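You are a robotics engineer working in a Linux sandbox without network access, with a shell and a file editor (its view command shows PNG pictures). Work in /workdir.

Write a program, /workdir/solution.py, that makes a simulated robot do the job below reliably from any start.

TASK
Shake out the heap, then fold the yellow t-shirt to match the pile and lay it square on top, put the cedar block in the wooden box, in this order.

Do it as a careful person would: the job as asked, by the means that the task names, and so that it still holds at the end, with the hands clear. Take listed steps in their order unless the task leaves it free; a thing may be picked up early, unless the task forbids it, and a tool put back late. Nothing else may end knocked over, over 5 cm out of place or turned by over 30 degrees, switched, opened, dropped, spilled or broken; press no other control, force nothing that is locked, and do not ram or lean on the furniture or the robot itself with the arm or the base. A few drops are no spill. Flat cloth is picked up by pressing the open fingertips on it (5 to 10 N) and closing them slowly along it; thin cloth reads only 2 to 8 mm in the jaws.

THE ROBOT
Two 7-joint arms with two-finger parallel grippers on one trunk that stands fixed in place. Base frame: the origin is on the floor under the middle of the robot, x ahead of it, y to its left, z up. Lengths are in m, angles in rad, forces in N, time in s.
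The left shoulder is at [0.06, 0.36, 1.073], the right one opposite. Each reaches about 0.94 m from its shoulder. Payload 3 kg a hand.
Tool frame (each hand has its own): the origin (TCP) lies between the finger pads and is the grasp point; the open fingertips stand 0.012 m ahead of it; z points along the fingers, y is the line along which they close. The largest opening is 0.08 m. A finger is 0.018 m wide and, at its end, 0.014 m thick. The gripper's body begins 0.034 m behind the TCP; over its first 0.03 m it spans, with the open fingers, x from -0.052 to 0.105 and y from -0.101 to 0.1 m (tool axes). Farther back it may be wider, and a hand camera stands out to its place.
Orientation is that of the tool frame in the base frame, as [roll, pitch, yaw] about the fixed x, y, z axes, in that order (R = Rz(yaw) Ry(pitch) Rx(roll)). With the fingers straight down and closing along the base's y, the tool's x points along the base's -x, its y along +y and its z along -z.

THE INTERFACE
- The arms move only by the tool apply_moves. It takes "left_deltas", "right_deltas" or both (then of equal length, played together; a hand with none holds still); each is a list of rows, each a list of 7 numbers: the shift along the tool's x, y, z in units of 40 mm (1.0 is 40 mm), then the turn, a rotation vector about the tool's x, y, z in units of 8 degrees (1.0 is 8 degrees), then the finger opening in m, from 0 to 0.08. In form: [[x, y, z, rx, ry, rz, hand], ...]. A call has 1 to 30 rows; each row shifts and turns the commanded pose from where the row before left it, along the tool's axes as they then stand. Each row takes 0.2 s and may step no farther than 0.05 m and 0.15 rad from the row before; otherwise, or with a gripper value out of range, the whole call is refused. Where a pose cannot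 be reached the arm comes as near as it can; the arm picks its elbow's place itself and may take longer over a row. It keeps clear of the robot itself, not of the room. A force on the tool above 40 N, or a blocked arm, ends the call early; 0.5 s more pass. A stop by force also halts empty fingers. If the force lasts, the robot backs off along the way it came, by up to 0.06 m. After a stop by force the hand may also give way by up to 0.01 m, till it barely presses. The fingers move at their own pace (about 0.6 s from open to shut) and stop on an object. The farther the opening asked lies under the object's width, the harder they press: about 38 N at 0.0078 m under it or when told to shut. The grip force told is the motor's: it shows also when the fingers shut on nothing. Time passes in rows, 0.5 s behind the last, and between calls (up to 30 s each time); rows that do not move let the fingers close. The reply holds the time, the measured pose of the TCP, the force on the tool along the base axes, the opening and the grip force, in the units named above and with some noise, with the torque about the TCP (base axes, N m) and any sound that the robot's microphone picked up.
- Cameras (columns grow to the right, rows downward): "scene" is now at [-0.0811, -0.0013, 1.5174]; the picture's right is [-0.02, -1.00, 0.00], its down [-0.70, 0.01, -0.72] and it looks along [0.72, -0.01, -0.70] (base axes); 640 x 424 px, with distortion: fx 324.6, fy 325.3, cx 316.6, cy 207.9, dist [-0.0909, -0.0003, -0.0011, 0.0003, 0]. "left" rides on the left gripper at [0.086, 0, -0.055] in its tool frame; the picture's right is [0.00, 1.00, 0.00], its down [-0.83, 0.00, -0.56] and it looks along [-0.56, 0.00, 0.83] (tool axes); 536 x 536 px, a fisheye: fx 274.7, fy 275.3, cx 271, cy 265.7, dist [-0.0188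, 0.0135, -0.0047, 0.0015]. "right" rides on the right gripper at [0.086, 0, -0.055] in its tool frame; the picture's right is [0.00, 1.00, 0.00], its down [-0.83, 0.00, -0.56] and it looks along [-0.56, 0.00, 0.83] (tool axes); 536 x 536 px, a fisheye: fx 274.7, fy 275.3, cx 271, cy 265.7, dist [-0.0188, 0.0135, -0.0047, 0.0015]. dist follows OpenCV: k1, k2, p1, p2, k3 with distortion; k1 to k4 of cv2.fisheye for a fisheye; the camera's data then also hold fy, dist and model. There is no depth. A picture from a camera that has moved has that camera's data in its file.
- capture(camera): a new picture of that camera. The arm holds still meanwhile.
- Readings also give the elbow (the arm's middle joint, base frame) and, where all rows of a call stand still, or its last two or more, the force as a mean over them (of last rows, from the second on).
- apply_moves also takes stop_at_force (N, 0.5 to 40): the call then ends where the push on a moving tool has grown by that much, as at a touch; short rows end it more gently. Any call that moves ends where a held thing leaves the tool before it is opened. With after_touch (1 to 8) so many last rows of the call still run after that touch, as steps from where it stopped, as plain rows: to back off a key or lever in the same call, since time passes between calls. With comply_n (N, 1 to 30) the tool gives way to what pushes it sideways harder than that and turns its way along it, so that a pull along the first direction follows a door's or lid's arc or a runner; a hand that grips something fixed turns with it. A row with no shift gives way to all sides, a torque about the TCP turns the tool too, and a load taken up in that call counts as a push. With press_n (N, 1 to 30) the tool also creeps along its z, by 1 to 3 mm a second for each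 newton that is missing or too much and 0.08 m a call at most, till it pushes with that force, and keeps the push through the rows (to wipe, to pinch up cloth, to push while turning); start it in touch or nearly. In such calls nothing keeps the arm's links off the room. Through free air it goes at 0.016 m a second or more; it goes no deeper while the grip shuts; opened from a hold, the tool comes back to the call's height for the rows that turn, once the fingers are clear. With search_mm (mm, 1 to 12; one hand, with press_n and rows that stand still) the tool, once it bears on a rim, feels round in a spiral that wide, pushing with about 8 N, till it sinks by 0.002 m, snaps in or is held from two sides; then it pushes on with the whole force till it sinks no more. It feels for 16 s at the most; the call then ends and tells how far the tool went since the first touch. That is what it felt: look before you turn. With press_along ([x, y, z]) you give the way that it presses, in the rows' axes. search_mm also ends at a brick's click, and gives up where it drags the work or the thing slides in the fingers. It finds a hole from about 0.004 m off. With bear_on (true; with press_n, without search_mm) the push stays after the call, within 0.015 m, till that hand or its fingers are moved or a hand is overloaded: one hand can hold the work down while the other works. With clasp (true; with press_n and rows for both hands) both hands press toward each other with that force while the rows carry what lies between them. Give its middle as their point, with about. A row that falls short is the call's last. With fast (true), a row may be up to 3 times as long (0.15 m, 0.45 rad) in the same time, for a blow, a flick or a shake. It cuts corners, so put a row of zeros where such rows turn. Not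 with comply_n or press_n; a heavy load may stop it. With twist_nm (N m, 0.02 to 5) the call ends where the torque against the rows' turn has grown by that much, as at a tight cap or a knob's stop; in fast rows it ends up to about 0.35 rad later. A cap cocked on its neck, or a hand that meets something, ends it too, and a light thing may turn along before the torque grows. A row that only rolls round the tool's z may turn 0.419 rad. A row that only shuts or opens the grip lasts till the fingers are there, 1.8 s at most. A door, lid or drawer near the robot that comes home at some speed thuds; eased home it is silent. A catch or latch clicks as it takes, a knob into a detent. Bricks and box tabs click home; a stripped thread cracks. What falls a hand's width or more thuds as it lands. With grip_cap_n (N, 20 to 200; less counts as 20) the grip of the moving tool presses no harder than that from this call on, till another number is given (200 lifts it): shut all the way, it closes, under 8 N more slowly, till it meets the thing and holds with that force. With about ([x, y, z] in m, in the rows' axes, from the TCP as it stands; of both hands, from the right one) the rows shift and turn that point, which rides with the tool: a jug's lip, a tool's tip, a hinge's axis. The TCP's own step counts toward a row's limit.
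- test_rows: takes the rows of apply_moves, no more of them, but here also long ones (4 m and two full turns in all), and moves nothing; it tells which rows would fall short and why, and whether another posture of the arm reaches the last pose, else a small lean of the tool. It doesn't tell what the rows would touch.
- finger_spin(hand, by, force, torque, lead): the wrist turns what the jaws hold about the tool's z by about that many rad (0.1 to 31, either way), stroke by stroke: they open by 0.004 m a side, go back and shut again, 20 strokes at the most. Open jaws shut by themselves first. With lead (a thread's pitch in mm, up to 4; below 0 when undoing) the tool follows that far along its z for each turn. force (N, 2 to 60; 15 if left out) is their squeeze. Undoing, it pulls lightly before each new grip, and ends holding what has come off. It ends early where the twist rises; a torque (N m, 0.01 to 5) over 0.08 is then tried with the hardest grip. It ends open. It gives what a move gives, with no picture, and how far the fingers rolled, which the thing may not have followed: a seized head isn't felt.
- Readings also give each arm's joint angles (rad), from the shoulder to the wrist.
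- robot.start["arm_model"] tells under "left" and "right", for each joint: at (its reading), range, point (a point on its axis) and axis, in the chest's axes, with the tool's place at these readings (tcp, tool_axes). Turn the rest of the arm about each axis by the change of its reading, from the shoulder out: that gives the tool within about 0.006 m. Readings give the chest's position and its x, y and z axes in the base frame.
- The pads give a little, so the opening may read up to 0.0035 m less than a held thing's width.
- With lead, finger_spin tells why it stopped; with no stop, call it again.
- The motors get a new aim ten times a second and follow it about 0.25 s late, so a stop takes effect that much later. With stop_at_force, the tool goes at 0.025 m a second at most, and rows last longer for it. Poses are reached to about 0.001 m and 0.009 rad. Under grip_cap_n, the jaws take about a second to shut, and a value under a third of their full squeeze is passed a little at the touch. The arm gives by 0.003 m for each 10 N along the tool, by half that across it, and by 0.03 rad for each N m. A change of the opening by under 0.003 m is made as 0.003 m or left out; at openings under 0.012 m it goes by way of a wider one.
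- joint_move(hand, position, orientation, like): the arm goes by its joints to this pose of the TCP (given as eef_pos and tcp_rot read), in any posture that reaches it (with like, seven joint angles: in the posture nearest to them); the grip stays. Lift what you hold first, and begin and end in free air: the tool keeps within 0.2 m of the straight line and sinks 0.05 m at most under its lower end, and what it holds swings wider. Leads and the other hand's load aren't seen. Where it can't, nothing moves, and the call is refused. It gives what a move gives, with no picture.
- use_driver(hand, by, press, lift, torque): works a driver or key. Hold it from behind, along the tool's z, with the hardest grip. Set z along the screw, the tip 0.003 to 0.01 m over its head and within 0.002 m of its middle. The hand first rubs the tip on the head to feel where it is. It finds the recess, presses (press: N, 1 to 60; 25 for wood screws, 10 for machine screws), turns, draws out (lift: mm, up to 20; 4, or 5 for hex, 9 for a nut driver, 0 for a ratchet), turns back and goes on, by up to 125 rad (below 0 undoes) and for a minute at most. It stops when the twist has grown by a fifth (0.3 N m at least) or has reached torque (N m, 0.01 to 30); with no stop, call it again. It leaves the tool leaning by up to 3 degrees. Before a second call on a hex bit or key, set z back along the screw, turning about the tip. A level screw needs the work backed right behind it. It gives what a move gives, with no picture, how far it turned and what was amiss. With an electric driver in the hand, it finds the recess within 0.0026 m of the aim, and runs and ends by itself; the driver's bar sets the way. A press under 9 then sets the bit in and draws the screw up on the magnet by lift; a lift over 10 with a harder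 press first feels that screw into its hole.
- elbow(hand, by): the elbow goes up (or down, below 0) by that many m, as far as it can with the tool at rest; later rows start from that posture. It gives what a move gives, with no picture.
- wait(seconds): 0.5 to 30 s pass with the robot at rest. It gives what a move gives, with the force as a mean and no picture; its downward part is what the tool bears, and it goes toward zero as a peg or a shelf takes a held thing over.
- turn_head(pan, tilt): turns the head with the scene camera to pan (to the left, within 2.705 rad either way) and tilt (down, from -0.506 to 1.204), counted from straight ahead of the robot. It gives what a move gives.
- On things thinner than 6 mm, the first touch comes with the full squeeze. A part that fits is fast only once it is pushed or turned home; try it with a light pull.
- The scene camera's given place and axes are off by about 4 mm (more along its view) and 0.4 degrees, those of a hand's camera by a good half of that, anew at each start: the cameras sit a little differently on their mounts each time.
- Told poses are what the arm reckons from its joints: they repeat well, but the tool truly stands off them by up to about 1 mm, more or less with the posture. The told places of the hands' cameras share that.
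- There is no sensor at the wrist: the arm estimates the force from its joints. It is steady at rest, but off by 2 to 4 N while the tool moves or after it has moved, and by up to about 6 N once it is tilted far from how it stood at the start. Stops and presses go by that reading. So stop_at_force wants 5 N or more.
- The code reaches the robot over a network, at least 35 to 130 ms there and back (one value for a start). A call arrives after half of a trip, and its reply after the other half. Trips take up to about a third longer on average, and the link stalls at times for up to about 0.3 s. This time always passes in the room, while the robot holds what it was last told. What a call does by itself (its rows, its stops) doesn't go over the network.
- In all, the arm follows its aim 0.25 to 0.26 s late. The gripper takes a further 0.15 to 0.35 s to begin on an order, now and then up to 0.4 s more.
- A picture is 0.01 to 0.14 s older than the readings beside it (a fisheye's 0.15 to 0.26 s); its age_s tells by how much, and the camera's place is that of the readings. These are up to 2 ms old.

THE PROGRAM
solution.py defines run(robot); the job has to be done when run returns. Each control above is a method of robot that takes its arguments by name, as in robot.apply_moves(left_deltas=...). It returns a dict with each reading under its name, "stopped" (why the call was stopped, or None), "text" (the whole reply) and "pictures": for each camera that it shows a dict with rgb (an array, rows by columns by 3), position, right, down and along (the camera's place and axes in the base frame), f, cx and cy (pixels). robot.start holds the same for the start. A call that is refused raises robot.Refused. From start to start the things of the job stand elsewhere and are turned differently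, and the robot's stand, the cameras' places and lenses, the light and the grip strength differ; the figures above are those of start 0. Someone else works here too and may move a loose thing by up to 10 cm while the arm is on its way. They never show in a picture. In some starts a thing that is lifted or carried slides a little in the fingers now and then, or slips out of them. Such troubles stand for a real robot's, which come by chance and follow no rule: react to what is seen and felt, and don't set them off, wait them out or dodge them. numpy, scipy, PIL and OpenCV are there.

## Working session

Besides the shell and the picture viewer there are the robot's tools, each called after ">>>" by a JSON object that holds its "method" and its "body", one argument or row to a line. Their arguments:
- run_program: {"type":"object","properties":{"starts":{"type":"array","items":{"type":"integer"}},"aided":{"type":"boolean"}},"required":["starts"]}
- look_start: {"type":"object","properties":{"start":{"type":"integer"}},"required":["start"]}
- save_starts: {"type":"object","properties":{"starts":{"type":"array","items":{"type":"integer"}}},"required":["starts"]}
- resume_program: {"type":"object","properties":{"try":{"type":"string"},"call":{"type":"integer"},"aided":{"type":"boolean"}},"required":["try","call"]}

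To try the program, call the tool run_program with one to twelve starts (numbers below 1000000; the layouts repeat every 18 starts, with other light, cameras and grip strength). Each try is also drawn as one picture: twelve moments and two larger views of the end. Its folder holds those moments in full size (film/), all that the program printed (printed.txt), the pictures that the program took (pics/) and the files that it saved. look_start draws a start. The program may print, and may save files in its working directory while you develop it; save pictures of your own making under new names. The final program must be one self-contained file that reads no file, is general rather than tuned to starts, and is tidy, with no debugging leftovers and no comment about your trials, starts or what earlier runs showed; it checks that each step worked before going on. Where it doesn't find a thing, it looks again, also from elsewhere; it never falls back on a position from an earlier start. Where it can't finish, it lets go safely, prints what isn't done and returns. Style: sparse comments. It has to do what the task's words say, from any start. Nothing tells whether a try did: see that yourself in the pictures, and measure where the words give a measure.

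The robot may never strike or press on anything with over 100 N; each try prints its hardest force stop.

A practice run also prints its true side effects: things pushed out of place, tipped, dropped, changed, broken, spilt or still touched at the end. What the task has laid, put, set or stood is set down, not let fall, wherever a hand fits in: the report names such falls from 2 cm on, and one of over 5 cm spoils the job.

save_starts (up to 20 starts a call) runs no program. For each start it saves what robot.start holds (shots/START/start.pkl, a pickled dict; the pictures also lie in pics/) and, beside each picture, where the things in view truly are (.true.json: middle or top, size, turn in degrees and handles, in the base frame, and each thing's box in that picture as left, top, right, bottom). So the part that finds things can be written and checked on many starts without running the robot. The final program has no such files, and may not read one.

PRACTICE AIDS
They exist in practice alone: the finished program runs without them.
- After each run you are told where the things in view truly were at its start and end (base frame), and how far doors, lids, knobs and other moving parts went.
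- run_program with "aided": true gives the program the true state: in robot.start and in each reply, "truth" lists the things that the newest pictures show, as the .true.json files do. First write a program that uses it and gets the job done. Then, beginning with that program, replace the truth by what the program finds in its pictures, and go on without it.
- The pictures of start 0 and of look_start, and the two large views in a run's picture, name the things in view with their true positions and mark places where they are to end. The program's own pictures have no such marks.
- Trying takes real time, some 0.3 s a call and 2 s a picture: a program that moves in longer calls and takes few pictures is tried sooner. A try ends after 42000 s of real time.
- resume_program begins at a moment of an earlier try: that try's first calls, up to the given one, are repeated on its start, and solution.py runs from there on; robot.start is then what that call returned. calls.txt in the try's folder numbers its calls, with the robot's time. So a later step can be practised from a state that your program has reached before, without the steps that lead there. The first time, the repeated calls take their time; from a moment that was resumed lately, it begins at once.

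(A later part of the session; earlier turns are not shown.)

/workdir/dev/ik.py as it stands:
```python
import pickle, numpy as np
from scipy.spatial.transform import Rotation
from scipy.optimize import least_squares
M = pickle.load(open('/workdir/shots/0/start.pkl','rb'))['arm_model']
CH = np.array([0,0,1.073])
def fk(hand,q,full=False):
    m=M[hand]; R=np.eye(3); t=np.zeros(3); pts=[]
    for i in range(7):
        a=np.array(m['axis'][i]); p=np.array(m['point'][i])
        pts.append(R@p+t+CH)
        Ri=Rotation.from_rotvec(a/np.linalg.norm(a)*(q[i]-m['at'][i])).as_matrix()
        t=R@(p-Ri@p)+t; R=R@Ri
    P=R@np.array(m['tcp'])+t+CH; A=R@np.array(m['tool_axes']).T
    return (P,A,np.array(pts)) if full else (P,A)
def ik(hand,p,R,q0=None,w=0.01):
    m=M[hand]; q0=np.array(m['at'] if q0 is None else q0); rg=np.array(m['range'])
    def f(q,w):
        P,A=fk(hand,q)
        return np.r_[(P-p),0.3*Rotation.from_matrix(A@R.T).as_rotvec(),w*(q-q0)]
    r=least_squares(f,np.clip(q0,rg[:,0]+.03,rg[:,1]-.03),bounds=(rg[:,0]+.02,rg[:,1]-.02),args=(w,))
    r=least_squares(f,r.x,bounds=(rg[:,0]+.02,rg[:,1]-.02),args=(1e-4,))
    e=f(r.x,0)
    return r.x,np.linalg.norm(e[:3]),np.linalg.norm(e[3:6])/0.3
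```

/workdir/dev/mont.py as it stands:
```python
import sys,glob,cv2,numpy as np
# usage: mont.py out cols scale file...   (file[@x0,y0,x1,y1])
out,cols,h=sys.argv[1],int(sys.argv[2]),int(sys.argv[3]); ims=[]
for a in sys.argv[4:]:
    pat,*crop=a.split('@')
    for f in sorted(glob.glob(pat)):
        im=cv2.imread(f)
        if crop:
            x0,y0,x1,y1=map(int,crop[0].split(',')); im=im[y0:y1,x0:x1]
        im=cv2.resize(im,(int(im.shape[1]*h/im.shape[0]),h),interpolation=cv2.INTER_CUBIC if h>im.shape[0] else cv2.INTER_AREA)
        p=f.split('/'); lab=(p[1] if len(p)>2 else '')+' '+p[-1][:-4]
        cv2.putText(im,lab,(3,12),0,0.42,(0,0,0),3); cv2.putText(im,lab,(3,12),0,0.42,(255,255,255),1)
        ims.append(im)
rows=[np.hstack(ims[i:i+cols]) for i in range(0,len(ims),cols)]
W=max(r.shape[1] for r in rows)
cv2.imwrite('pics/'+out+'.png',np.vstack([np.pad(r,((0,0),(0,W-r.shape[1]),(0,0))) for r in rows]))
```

```bash
cd /workdir
for n in 3 4 9; do echo "== $n"; cut -c1-230 runs/008_start$n/log.txt; done
```

```text
== 3
route Z 0 1 0.54 0.07999999999999999
  # 0heap {'own_corners': [[0.695, 0.256, 0.731], [0.704, 0.184, 0.731], [0.601, 0.128, 0.731], [0.776, 0.232, 0.731]], 'neck': [0.677, 0.093, 0.735], 'lies_open': 0.2, 'top_z': 0.841}
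pinch-down real=59 t=5.7 l p=[0.618, 0.136, 0.75] w=0.0500 F=[-0.8, 0.8, 6.3] r p=[0.36, -0.33, 1.0] w=0.0800 F=[-1.8, -0.2, 0.0] stop= None
pinch-shut real=383 t=11.8 l p=[0.618, 0.135, 0.75] w=0.0040 F=[1.3, 0.0, 7.2] r p=[0.36, -0.33, 1.0] w=0.0800 F=[-1.1, 0.5, -0.3] stop= None
shake real=583 t=17.2 l p=[0.425, 0.064, 1.42] w=0.0036 F=[0.6, -0.8, 0.1] r p=[0.36, -0.33, 1.0] w=0.0800 F=[-0.9, 1.4, -1.3] stop= None
  # 1hang0 {'own_corners': [[0.474, 0.075, 0.971], [0.39, 0.064, 1.123], [0.397, 0.061, 1.407], [0.417, 0.014, 0.977]], 'neck': [0.439, 0.097, 1.187], 'lies_open': 0.09, 'top_z': 1.432}
air-shut real=731 t=22.3 l p=[0.425, 0.064, 1.42] w=0.0036 F=[0.1, -1.6, 0.3] r p=[0.418, 0.022, 1.002] w=0.0095 F=[-3.2, 0.2, -2.3] stop= None
spread real=876 t=25.6 l p=[0.441, 0.286, 1.15] w=0.0036 F=[1.1, -1.4, 1.5] r p=[0.441, -0.126, 1.151] w=0.0036 F=[0.0, 1.1, -0.6] stop= None
  # 2spread {'own_corners': [[0.444, -0.073, 0.866], [0.438, 0.224, 0.856], [0.414, 0.29, 1.138], [0.44, -0.148, 1.14]], 'neck': [0.448, 0.078, 1.053], 'lies_open': 0.15, 'top_z': 1.172}
ss-laid real=985 t=28.9 l p=[0.774, 0.286, 0.868] w=0.0036 F=[-1.9, -1.2, 1.2] r p=[0.776, -0.126, 0.87] w=0.0036 F=[-1.1, 0.8, 0.5] stop= None
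  # 3ss {'own_corners': [[0.516, -0.149, 0.726], [0.675, 0.114, 0.737], [0.811, 0.095, 0.731], [0.709, -0.272, 0.899]], 'neck': [0.748, -0.119, 0.751], 'lies_open': 0.5, 'top_z': 0.931}
pinch-down real=1217 t=36.7 l p=[0.531, -0.138, 0.75] w=0.0450 F=[-1.1, -0.7, 0.7] r p=[0.709, -0.25, 0.91] w=0.0036 F=[-1.2, -0.3, -0.2] stop= None
pinch-shut real=1304 t=39.0 l p=[0.532, -0.139, 0.745] w=0.0030 F=[-0.4, 0.7, 8.1] r p=[0.709, -0.25, 0.91] w=0.0036 F=[-0.9, 0.1, -0.2] stop= None
  # 4side {'own_corners': [[0.545, 0.295, 1.246], [0.534, 0.264, 0.987], [0.599, 0.09, 0.933], [0.538, -0.056, 1.319]], 'neck': [0.526, 0.088, 1.168], 'lies_open': 0.13, 'top_z': 1.351}
shake real=1481 t=44.3 l p=[0.543, 0.276, 1.266] w=0.0029 F=[0.0, -2.6, 1.9] r p=[0.538, -0.035, 1.33] w=0.0036 F=[-0.1, -0.1, 0.5] stop= None
  # 4sideshaken {'own_corners': [[0.545, 0.295, 1.247], [0.549, 0.263, 0.986], [0.615, 0.067, 0.933], [0.538, -0.057, 1.319]], 'neck': [0.532, 0.086, 1.167], 'lies_open': 0.12, 'top_z': 1.352}
  # 5out {'own_corners': [[0.9, 0.294, 1.153], [0.918, 0.258, 0.894], [0.976, 0.054, 0.842], [0.902, -0.052, 1.219]], 'neck': [0.889, 0.083, 1.074], 'lies_open': 0.14, 'top_z': 1.251}
side-laid real=1759 t=52.7 l p=[0.55, 0.275, 0.755] w=0.0029 F=[-0.5, -1.2, 1.7] r p=[0.493, -0.034, 0.752] w=0.0036 F=[1.2, -0.1, 0.2] stop= None
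  # 6flat {'own_corners': [[0.551, 0.295, 0.738], [0.823, 0.275, 0.732], [0.905, 0.034, 0.744], [0.492, -0.056, 0.742]], 'neck': [0.67, 0.079, 0.736], 'lies_open': 0.65, 'top_z': 0.783}
  # 6valley {'own_corners': [[0.651, 0.294, 0.75], [0.823, 0.275, 0.732], [0.905, 0.034, 0.744], [0.728, -0.021, 0.756]], 'neck': [0.669, 0.08, 0.736], 'lies_open': 0.45, 'top_z': 0.776}
  frame hem 0.173 len 0.216 head -108 faceup False
pinch-down real=1967 t=64.0 l p=[0.625, 0.282, 0.749] w=0.0450 F=[0.5, 0.5, 5.1] r p=[0.622, 0.107, 0.748] w=0.0450 F=[0.6, -2.4, 0.9] stop= None
pinch-shut real=2027 t=66.2 l p=[0.625, 0.281, 0.749] w=0.0015 F=[0.0, 0.9, 6.6] r p=[0.624, 0.106, 0.747] w=0.0034 F=[0.8, -4.3, 8.3] stop= None
  # 7jhang {'own_corners': [[0.752, 0.278, 1.108], [0.757, 0.266, 0.911], [0.792, 0.138, 0.787], [0.801, 0.118, 0.902]], 'neck': [0.722, 0.067, 0.886], 'lies_open': 0.14, 'top_z': 1.134}
  # 7jturn {'own_corners': [[0.589, 0.245, 0.807], [0.648, 0.241, 0.736], [0.766, 0.128, 0.731], [0.697, 0.1, 0.747]], 'neck': [0.597, 0.057, 0.742], 'lies_open': 0.23, 'top_z': 0.92}
  # 7strip {'own_corners': [[0.679, 0.253, 0.733], [0.661, 0.243, 0.732], [0.774, 0.129, 0.731], [0.712, 0.097, 0.74]], 'neck': [0.606, 0.058, 0.745], 'lies_open': 0.3, 'top_z': 0.79}
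pinch-down real=2304 t=83.3 l p=[0.747, 0.154, 0.751] w=0.0500 F=[1.2, 0.3, 6.2] r p=[0.604, 0.152, 0.748] w=0.0500 F=[-2.6, -0.8, -1.2] stop= None
pinch-shut real=2446 t=86.8 l p=[0.748, 0.152, 0.751] w=0.0068 F=[0.3, -1.4, 8.4] r p=[0.611, 0.155, 0.746] w=0.0046 F=[-2.8, 1.3, 9.6] stop= None
  # 8lift {'own_corners': [[0.715, 0.156, 0.854], [0.619, 0.183, 0.88], [0.632, 0.167, 0.752], [0.644, 0.154, 0.786]], 'neck': [0.708, 0.08, 0.732], 'lies_open': 0.15, 'top_z': 0.997}
  # 8turned {'own_corners': [[0.729, 0.133, 0.853], [0.625, 0.163, 0.881], [0.67, 0.16, 0.756], [0.658, 0.112, 0.782]], 'neck': [0.709, 0.079, 0.732], 'lies_open': 0.13, 'top_z': 0.998}
  # 8package {'own_corners': [[0.745, 0.157, 0.749], [0.622, 0.174, 0.731], [0.66, 0.164, 0.731], [0.669, 0.129, 0.731]], 'neck': [0.705, 0.081, 0.732], 'lies_open': 0.19, 'top_z': 0.824}
pinch-down real=2953 t=111.6 l p=[0.5, 0.401, 1.1] w=0.0798 F=[-0.6, 0.3, 0.8] r p=[0.58, 0.02, 0.755] w=0.0600 F=[-0.8, -0.6, 1.3] stop= None
pinch-shut real=2961 t=113.6 l p=[0.5, 0.401, 1.1] w=0.0798 F=[-0.5, 0.1, 0.9] r p=[0.58, 0.02, 0.744] w=0.0000 F=[0.5, 0.2, 0.6] stop= None
  # 9over {'own_corners': [[0.745, 0.157, 0.749], [0.622, 0.174, 0.731], [0.66, 0.164, 0.731], [0.669, 0.129, 0.731]], 'neck': [0.705, 0.081, 0.732], 'lies_open': 0.19, 'top_z': 0.824}
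placed real=2987 t=122.6 l p=[0.499, 0.401, 1.101] w=0.0798 F=[-0.6, -0.6, 1.4] r p=[0.62, -0.287, 0.807] w=0.0000 F=[-2.6, 0.8, 0.7] stop= None
  # 9placed {'own_corners': [[0.745, 0.157, 0.749], [0.622, 0.174, 0.731], [0.66, 0.164, 0.731], [0.669, 0.129, 0.731]], 'neck': [0.705, 0.081, 0.732], 'lies_open': 0.19, 'top_z': 0.824}
{'name': 'yellow t-shirt', 'centre': [0.717, 0.125, 0.758], 'corners': [[0.792, 0.194, 0.732], [0.606, 0.186, 0.75], [0.604, 0.09, 0.737], [0.799, 0.073, 0.773]], 'top_z': 0.824, 'own_corners': [[0.745, 0.157, 0.749], [0.622, 0.17
== 4
route Z 0 0 0.54 0.07999999999999999
  # 0heap {'own_corners': [[0.685, 0.104, 0.731], [0.676, 0.176, 0.731], [0.779, 0.232, 0.731], [0.604, 0.128, 0.731]], 'neck': [0.703, 0.267, 0.735], 'lies_open': 0.21, 'top_z': 0.841}
pinch-down real=79 t=5.3 l p=[0.62, 0.138, 0.753] w=0.0500 F=[-1.6, 1.2, 11.9] r p=[0.359, -0.33, 1.0] w=0.0800 F=[-0.6, 0.2, -0.6] stop= None
pinch-shut real=449 t=11.5 l p=[0.621, 0.138, 0.754] w=0.0070 F=[1.5, 0.4, 7.2] r p=[0.359, -0.33, 1.0] w=0.0800 F=[-0.5, 0.5, -0.8] stop= None
shake real=678 t=16.9 l p=[0.424, 0.062, 1.42] w=0.0040 F=[-0.7, -0.5, -0.5] r p=[0.36, -0.33, 0.999] w=0.0800 F=[-0.5, 1.4, -0.5] stop= None
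  # 1hang0 {'own_corners': [[0.42, 0.006, 1.203], [0.48, 0.043, 1.14], [0.42, 0.086, 1.114], [0.389, 0.042, 1.349]], 'neck': [0.388, 0.079, 1.224], 'lies_open': 0.1, 'top_z': 1.422}
air-shut real=888 t=23.6 l p=[0.424, 0.062, 1.42] w=0.0040 F=[-1.8, 0.2, -1.3] r p=[0.423, 0.089, 1.138] w=0.0017 F=[-0.3, 4.4, 0.4] stop= None
spread real=994 t=26.9 l p=[0.44, 0.219, 1.15] w=0.0040 F=[-0.3, -0.1, 0.8] r p=[0.44, -0.058, 1.151] w=0.0017 F=[-0.3, 0.6, -1.6] stop= None
  # 2spread {'own_corners': [[0.463, 0.074, 0.971], [0.47, 0.163, 0.866], [0.432, -0.065, 1.106], [0.391, 0.207, 1.088]], 'neck': [0.419, 0.107, 1.021], 'lies_open': 0.14, 'top_z': 1.155}
ss-laid real=1110 t=30.9 l p=[0.776, 0.217, 0.871] w=0.0040 F=[0.4, 0.2, -1.1] r p=[0.774, -0.057, 0.869] w=0.0017 F=[0.3, 1.5, 0.2] stop= None
  # 3ss {'own_corners': [[0.668, -0.11, 0.736], [0.629, 0.035, 0.74], [0.705, -0.265, 0.872], [0.741, -0.02, 0.754]], 'neck': [0.691, -0.102, 0.77], 'lies_open': 0.24, 'top_z': 0.909}
pinch-down real=1369 t=39.6 l p=[0.687, -0.098, 0.751] w=0.0450 F=[-0.2, -0.3, 2.7] r p=[0.71, -0.25, 0.91] w=0.0017 F=[0.6, 0.9, -0.9] stop= None
pinch-shut real=1632 t=45.7 l p=[0.688, -0.1, 0.75] w=0.0067 F=[-1.2, -1.4, 7.0] r p=[0.71, -0.25, 0.91] w=0.0017 F=[0.6, 1.4, -2.1] stop= None
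  # 4side {'own_corners': [[0.564, -0.139, 0.779], [0.496, -0.008, 0.927], [0.55, -0.075, 1.265], [0.543, -0.115, 0.842]], 'neck': [0.622, -0.069, 1.088], 'lies_open': 0.11, 'top_z': 1.297}
shake real=1776 t=51.5 l p=[0.551, 0.233, 1.24] w=0.0000 F=[0.4, 0.5, -0.5] r p=[0.553, -0.062, 1.302] w=0.0017 F=[0.6, 0.0, -2.1] stop= None
  # 4sideshaken {'own_corners': [[0.603, 0.002, 0.779], [0.512, -0.054, 0.925], [0.556, -0.077, 1.266], [0.578, -0.033, 0.837]], 'neck': [0.621, 0.007, 1.093], 'lies_open': 0.09, 'top_z': 1.297}
  # 5out {'own_corners': [[0.946, 0.045, 0.732], [0.887, -0.061, 0.862], [0.915, -0.047, 1.207], [0.944, 0.001, 0.781]], 'neck': [0.971, 0.036, 1.038], 'lies_open': 0.1, 'top_z': 1.233}
side-laid real=1941 t=59.9 l p=[0.553, 0.273, 0.762] w=0.0000 F=[3.7, 1.4, 12.5] r p=[0.49, -0.037, 0.754] w=0.0013 F=[1.1, -0.3, -1.1] stop= None
  # 6flat {'own_corners': [[0.94, 0.038, 0.732], [0.773, 0.01, 0.735], [0.502, -0.052, 0.716], [0.913, 0.011, 0.747]], 'neck': [0.699, -0.046, 0.745], 'lies_open': 0.36, 'top_z': 0.784}
  # 6valley {'own_corners': [[0.94, 0.038, 0.732], [0.773, 0.01, 0.734], [0.703, -0.059, 0.749], [0.913, 0.011, 0.747]], 'neck': [0.704, -0.046, 0.743], 'lies_open': 0.3, 'top_z': 0.788}
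  frame hem 0.169 len 0.168 head -155 faceup True
pinch-down real=2094 t=70.2 l p=[0.639, 0.031, 0.902] w=0.0448 F=[-0.2, 0.6, -2.8] r p=[0.577, -0.124, 0.887] w=0.0450 F=[1.1, 0.3, -1.6] stop= stopped in row 10 (left hand): the arm was blocked (hand on the other arm); the comman
pinch-shut real=2100 t=72.7 l p=[0.638, 0.029, 0.894] w=0.0000 F=[-0.1, -0.2, 1.2] r p=[0.577, -0.125, 0.878] w=0.0000 F=[1.1, -0.4, -0.4] stop= None
  # 7jhang {'own_corners': [[0.94, 0.038, 0.732], [0.773, 0.01, 0.734], [0.703, -0.059, 0.749], [0.913, 0.011, 0.747]], 'neck': [0.704, -0.046, 0.743], 'lies_open': 0.3, 'top_z': 0.788}
  # 7jturn {'own_corners': [[0.94, 0.038, 0.732], [0.773, 0.01, 0.734], [0.703, -0.059, 0.749], [0.913, 0.011, 0.747]], 'neck': [0.704, -0.046, 0.743], 'lies_open': 0.3, 'top_z': 0.788}
  # 7strip {'own_corners': [[0.94, 0.038, 0.732], [0.773, 0.01, 0.734], [0.703, -0.059, 0.749], [0.913, 0.011, 0.747]], 'neck': [0.704, -0.046, 0.743], 'lies_open': 0.3, 'top_z': 0.788}
pinch-down real=2165 t=89.5 l p=[0.498, 0.398, 1.099] w=0.0800 F=[-0.9, -0.2, -0.1] r p=[0.675, -0.01, 0.752] w=0.0597 F=[0.5, -0.3, 2.4] stop= None
pinch-shut real=2323 t=93.6 l p=[0.498, 0.398, 1.099] w=0.0800 F=[-0.5, -0.5, 0.5] r p=[0.678, -0.01, 0.753] w=0.0112 F=[1.8, -1.2, 11.4] stop= None
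  # 8lift {'own_corners': [[0.941, 0.05, 0.732], [0.756, -0.01, 0.739], [0.694, -0.041, 0.82], [0.89, 0.024, 0.755]], 'neck': [0.703, -0.032, 0.813], 'lies_open': 0.25, 'top_z': 0.877}
  # 9over {'own_corners': [[0.785, -0.154, 0.759], [0.878, -0.249, 0.844], [0.877, -0.27, 0.998], [0.798, -0.205, 0.799]], 'neck': [0.873, -0.266, 0.99], 'lies_open': 0.12, 'top_z': 1.06}
placed real=2757 t=102.9 l p=[0.5, 0.4, 1.099] w=0.0800 F=[-0.8, -0.1, 0.1] r p=[0.632, -0.274, 0.811] w=0.0099 F=[1.8, 0.0, 0.4] stop= None
  # 9placed {'own_corners': [[0.778, -0.155, 0.765], [0.785, -0.239, 0.83], [0.58, -0.249, 0.744], [0.784, -0.212, 0.784]], 'neck': [0.662, -0.256, 0.815], 'lies_open': 0.23, 'top_z': 0.841}
{'name': 'yellow t-shirt', 'centre': [0.695, -0.256, 0.793], 'corners': [[0.811, -0.16, 0.797], [0.541, -0.261, 0.731], [0.558, -0.33, 0.781], [0.844, -0.238, 0.788]], 'top_z': 0.841, 'own_corners': [[0.778, -0.155, 0.765], [0.785
== 9
route F 0 1 0.54 0.07999999999999999
  # 0heap {'own_corners': [[0.695, 0.256, 0.731], [0.704, 0.184, 0.731], [0.601, 0.128, 0.731], [0.776, 0.232, 0.731]], 'neck': [0.677, 0.093, 0.735], 'lies_open': 0.2, 'top_z': 0.841}
pinch-down real=61 t=6.0 l p=[0.617, 0.135, 0.751] w=0.0499 F=[-0.6, -0.4, 3.8] r p=[0.36, -0.33, 1.0] w=0.0800 F=[-0.1, 0.2, 0.6] stop= None
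pinch-shut real=402 t=12.2 l p=[0.618, 0.135, 0.749] w=0.0037 F=[1.5, 0.9, 6.9] r p=[0.36, -0.33, 1.0] w=0.0800 F=[-0.1, 0.3, 1.0] stop= None
shake real=620 t=17.7 l p=[0.424, 0.063, 1.419] w=0.0034 F=[-0.3, 1.2, -2.7] r p=[0.36, -0.33, 1.0] w=0.0800 F=[0.3, 0.3, 0.6] stop= None
  # 1hang0 {'own_corners': [[0.474, 0.068, 0.966], [0.382, 0.062, 1.122], [0.402, 0.061, 1.402], [0.416, 0.024, 0.975]], 'neck': [0.426, 0.102, 1.187], 'lies_open': 0.1, 'top_z': 1.433}
air-shut real=797 t=23.1 l p=[0.424, 0.063, 1.418] w=0.0034 F=[-1.8, 1.0, -0.1] r p=[0.417, 0.032, 1.001] w=0.0198 F=[0.2, -0.4, 1.0] stop= None
spread real=939 t=26.5 l p=[0.441, 0.285, 1.15] w=0.0034 F=[-3.3, -1.0, 1.2] r p=[0.44, -0.127, 1.15] w=0.0034 F=[1.4, 1.7, 1.0] stop= None
  # 2spread {'own_corners': [[0.438, -0.064, 0.854], [0.431, 0.232, 0.855], [0.421, 0.289, 1.133], [0.433, -0.148, 1.137]], 'neck': [0.448, 0.075, 1.06], 'lies_open': 0.17, 'top_z': 1.169}
ss-laid real=1051 t=30.2 l p=[0.775, 0.286, 0.87] w=0.0034 F=[-1.0, 1.0, -0.9] r p=[0.775, -0.126, 0.869] w=0.0034 F=[0.2, 1.3, -0.3] stop= None
  # 3ss {'own_corners': [[0.514, -0.138, 0.713], [0.682, 0.127, 0.732], [0.809, 0.104, 0.731], [0.702, -0.271, 0.898]], 'neck': [0.754, -0.122, 0.755], 'lies_open': 0.52, 'top_z': 0.927}
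pinch-down real=1301 t=38.1 l p=[0.532, -0.127, 0.75] w=0.0450 F=[-3.1, 1.3, -0.2] r p=[0.71, -0.249, 0.91] w=0.0034 F=[-0.2, 1.7, 0.3] stop= None
pinch-shut real=1391 t=41.0 l p=[0.532, -0.127, 0.744] w=0.0034 F=[0.0, 0.8, 7.5] r p=[0.71, -0.249, 0.91] w=0.0034 F=[-0.4, 1.7, 0.4] stop= None
  # 4side {'own_corners': [[0.543, 0.292, 1.243], [0.523, 0.276, 0.987], [0.607, 0.078, 0.931], [0.533, -0.055, 1.317]], 'neck': [0.523, 0.074, 1.163], 'lies_open': 0.12, 'top_z': 1.346}
shake real=1574 t=46.4 l p=[0.539, 0.277, 1.266] w=0.0034 F=[-4.1, 0.0, -0.4] r p=[0.541, -0.034, 1.33] w=0.0034 F=[-0.3, 2.7, -1.3] stop= None
  # 4sideshaken {'own_corners': [[0.544, 0.292, 1.243], [0.541, 0.274, 0.986], [0.633, 0.054, 0.933], [0.533, -0.055, 1.317]], 'neck': [0.532, 0.072, 1.162], 'lies_open': 0.13, 'top_z': 1.347}
  # 5out {'own_corners': [[0.906, 0.29, 1.151], [0.919, 0.267, 0.894], [0.998, 0.049, 0.851], [0.897, -0.049, 1.211]], 'neck': [0.885, 0.067, 1.074], 'lies_open': 0.15, 'top_z': 1.248}
side-laid real=1872 t=55.0 l p=[0.552, 0.274, 0.754] w=0.0034 F=[-0.4, 0.8, 3.8] r p=[0.492, -0.033, 0.753] w=0.0034 F=[0.0, 1.3, 1.4] stop= None
  # 6side {'own_corners': [[0.531, 0.294, 0.723], [0.809, 0.289, 0.732], [0.903, 0.004, 0.753], [0.506, 0.024, 0.639]], 'neck': [0.663, 0.075, 0.736], 'lies_open': 0.67, 'top_z': 0.758}
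  frame hem 0.278 len 0.217 head -92 faceup False
  frame hem 0.278 len 0.217 head -92 faceup False
pinch-down real=1993 t=67.1 l p=[0.55, 0.272, 0.792] w=0.0450 F=[-1.3, 0.6, -0.1] r p=[0.526, 0.037, 0.856] w=0.0450 F=[0.2, 0.1, -0.8] stop= None
pinch-shut real=2000 t=69.8 l p=[0.549, 0.278, 0.781] w=0.0000 F=[0.1, -0.5, -0.2] r p=[0.526, 0.033, 0.841] w=0.0000 F=[0.8, 1.9, 0.6] stop= None
  # 6fliphang {'own_corners': [[0.531, 0.294, 0.723], [0.809, 0.289, 0.732], [0.903, 0.004, 0.753], [0.507, 0.024, 0.639]], 'neck': [0.663, 0.075, 0.736], 'lies_open': 0.67, 'top_z': 0.758}
flipped real=2038 t=77.5 l p=[0.858, 0.276, 0.764] w=0.0000 F=[-1.8, 0.8, 0.4] r p=[0.852, 0.024, 0.772] w=0.0000 F=[-7.2, -3.2, 24.9] stop= None
  # 6flipped {'own_corners': [[0.53, 0.294, 0.723], [0.809, 0.289, 0.732], [0.907, 0.005, 0.75], [0.505, 0.021, 0.645]], 'neck': [0.666, 0.075, 0.736], 'lies_open': 0.67, 'top_z': 0.756}
  frame hem 0.279 len 0.217 head -91 faceup False
pinch-down real=2157 t=89.0 l p=[0.56, 0.278, 0.749] w=0.0450 F=[1.0, 0.7, -0.8] r p=[0.577, 0.102, 0.748] w=0.0446 F=[0.2, 0.7, -0.2] stop= None
pinch-shut real=2219 t=91.8 l p=[0.561, 0.278, 0.744] w=0.0034 F=[-3.3, -0.2, 8.2] r p=[0.578, 0.101, 0.746] w=0.0031 F=[-1.3, 0.8, 8.3] stop= None
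  # 7jhang {'own_corners': [[0.599, 0.29, 1.086], [0.586, 0.282, 0.876], [0.609, 0.075, 0.764], [0.561, 0.151, 0.972]], 'neck': [0.63, 0.088, 1.022], 'lies_open': 0.12, 'top_z': 1.136}
  # 7jturn {'own_corners': [[0.764, 0.289, 0.879], [0.722, 0.276, 0.732], [0.646, 0.069, 0.731], [0.699, 0.138, 0.767]], 'neck': [0.776, 0.106, 0.815], 'lies_open': 0.22, 'top_z': 0.929}
  # 7strip {'own_corners': [[0.604, 0.289, 0.732], [0.698, 0.272, 0.732], [0.632, 0.067, 0.731], [0.666, 0.125, 0.752]], 'neck': [0.683, 0.104, 0.771], 'lies_open': 0.29, 'top_z': 0.804}
pinch-down real=2583 t=112.5 l p=[0.747, 0.194, 0.748] w=0.0496 F=[-2.0, 0.4, 3.2] r p=[0.605, 0.193, 0.75] w=0.0496 F=[0.3, 1.2, 0.1] stop= None
pinch-shut real=2685 t=115.5 l p=[0.749, 0.192, 0.744] w=0.0000 F=[-5.8, 0.1, 7.8] r p=[0.611, 0.194, 0.749] w=0.0053 F=[-1.0, 1.1, 11.0] stop= None
  # 8lift {'own_corners': [[0.602, 0.196, 0.876], [0.676, 0.252, 0.773], [0.599, 0.152, 0.731], [0.595, 0.218, 0.805]], 'neck': [0.679, 0.176, 0.839], 'lies_open': 0.13, 'top_z': 0.976}
  # 8turned {'own_corners': [[0.609, 0.172, 0.878], [0.676, 0.232, 0.772], [0.599, 0.152, 0.731], [0.598, 0.197, 0.807]], 'neck': [0.684, 0.161, 0.837], 'lies_open': 0.13, 'top_z': 0.978}
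  # 8package {'own_corners': [[0.574, 0.184, 0.75], [0.677, 0.252, 0.732], [0.599, 0.152, 0.731], [0.599, 0.218, 0.748]], 'neck': [0.635, 0.181, 0.765], 'lies_open': 0.21, 'top_z': 0.791}
pinch-down real=3104 t=143.4 l p=[0.498, 0.4, 1.099] w=0.0797 F=[-1.0, 0.8, 0.3] r p=[0.581, 0.02, 0.755] w=0.0601 F=[0.7, 0.2, 1.4] stop= None
pinch-shut real=3112 t=145.7 l p=[0.498, 0.4, 1.099] w=0.0797 F=[-0.7, 0.6, 0.2] r p=[0.58, 0.02, 0.748] w=0.0000 F=[-0.2, 0.7, 1.4] stop= None
  # 9over {'own_corners': [[0.574, 0.184, 0.75], [0.677, 0.252, 0.732], [0.599, 0.152, 0.731], [0.599, 0.218, 0.748]], 'neck': [0.635, 0.181, 0.765], 'lies_open': 0.21, 'top_z': 0.791}
placed real=3146 t=153.7 l p=[0.5, 0.4, 1.1] w=0.0797 F=[-1.4, 0.3, 0.0] r p=[0.674, -0.278, 0.808] w=0.0000 F=[-1.0, 0.2, 0.1] stop= None
  # 9placed {'own_corners': [[0.574, 0.184, 0.75], [0.677, 0.252, 0.732], [0.599, 0.152, 0.731], [0.599, 0.218, 0.748]], 'neck': [0.635, 0.181, 0.765], 'lies_open': 0.21, 'top_z': 0.791}
{'name': 'yellow t-shirt', 'centre': [0.614, 0.181, 0.751], 'corners': [[0.665, 0.279, 0.753], [0.506, 0.216, 0.731], [0.608, 0.098, 0.762], [0.718, 0.135, 0.754]], 'top_z': 0.791, 'own_corners': [[0.574, 0.184, 0.75], [0.677, 0.2
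```

```bash
cd /workdir; for n in 3 9 13; do r=runs/008_start$n; L="$L $r/v_2spread_scene.png@120,0,520,330 $r/v_3ss_left.png $r/v_4side_scene.png@120,0,520,330 $r/v_4sideshaken_scene.png@120,0,520,330"; [ $n = 3 ] && L="$L $r/v_6flat_scene.png@120,50,450,330" || L="$L $r/v_6side_left.png"; done; python3 dev/mont.py m 5 330 $L
```

```text
(no output)
```

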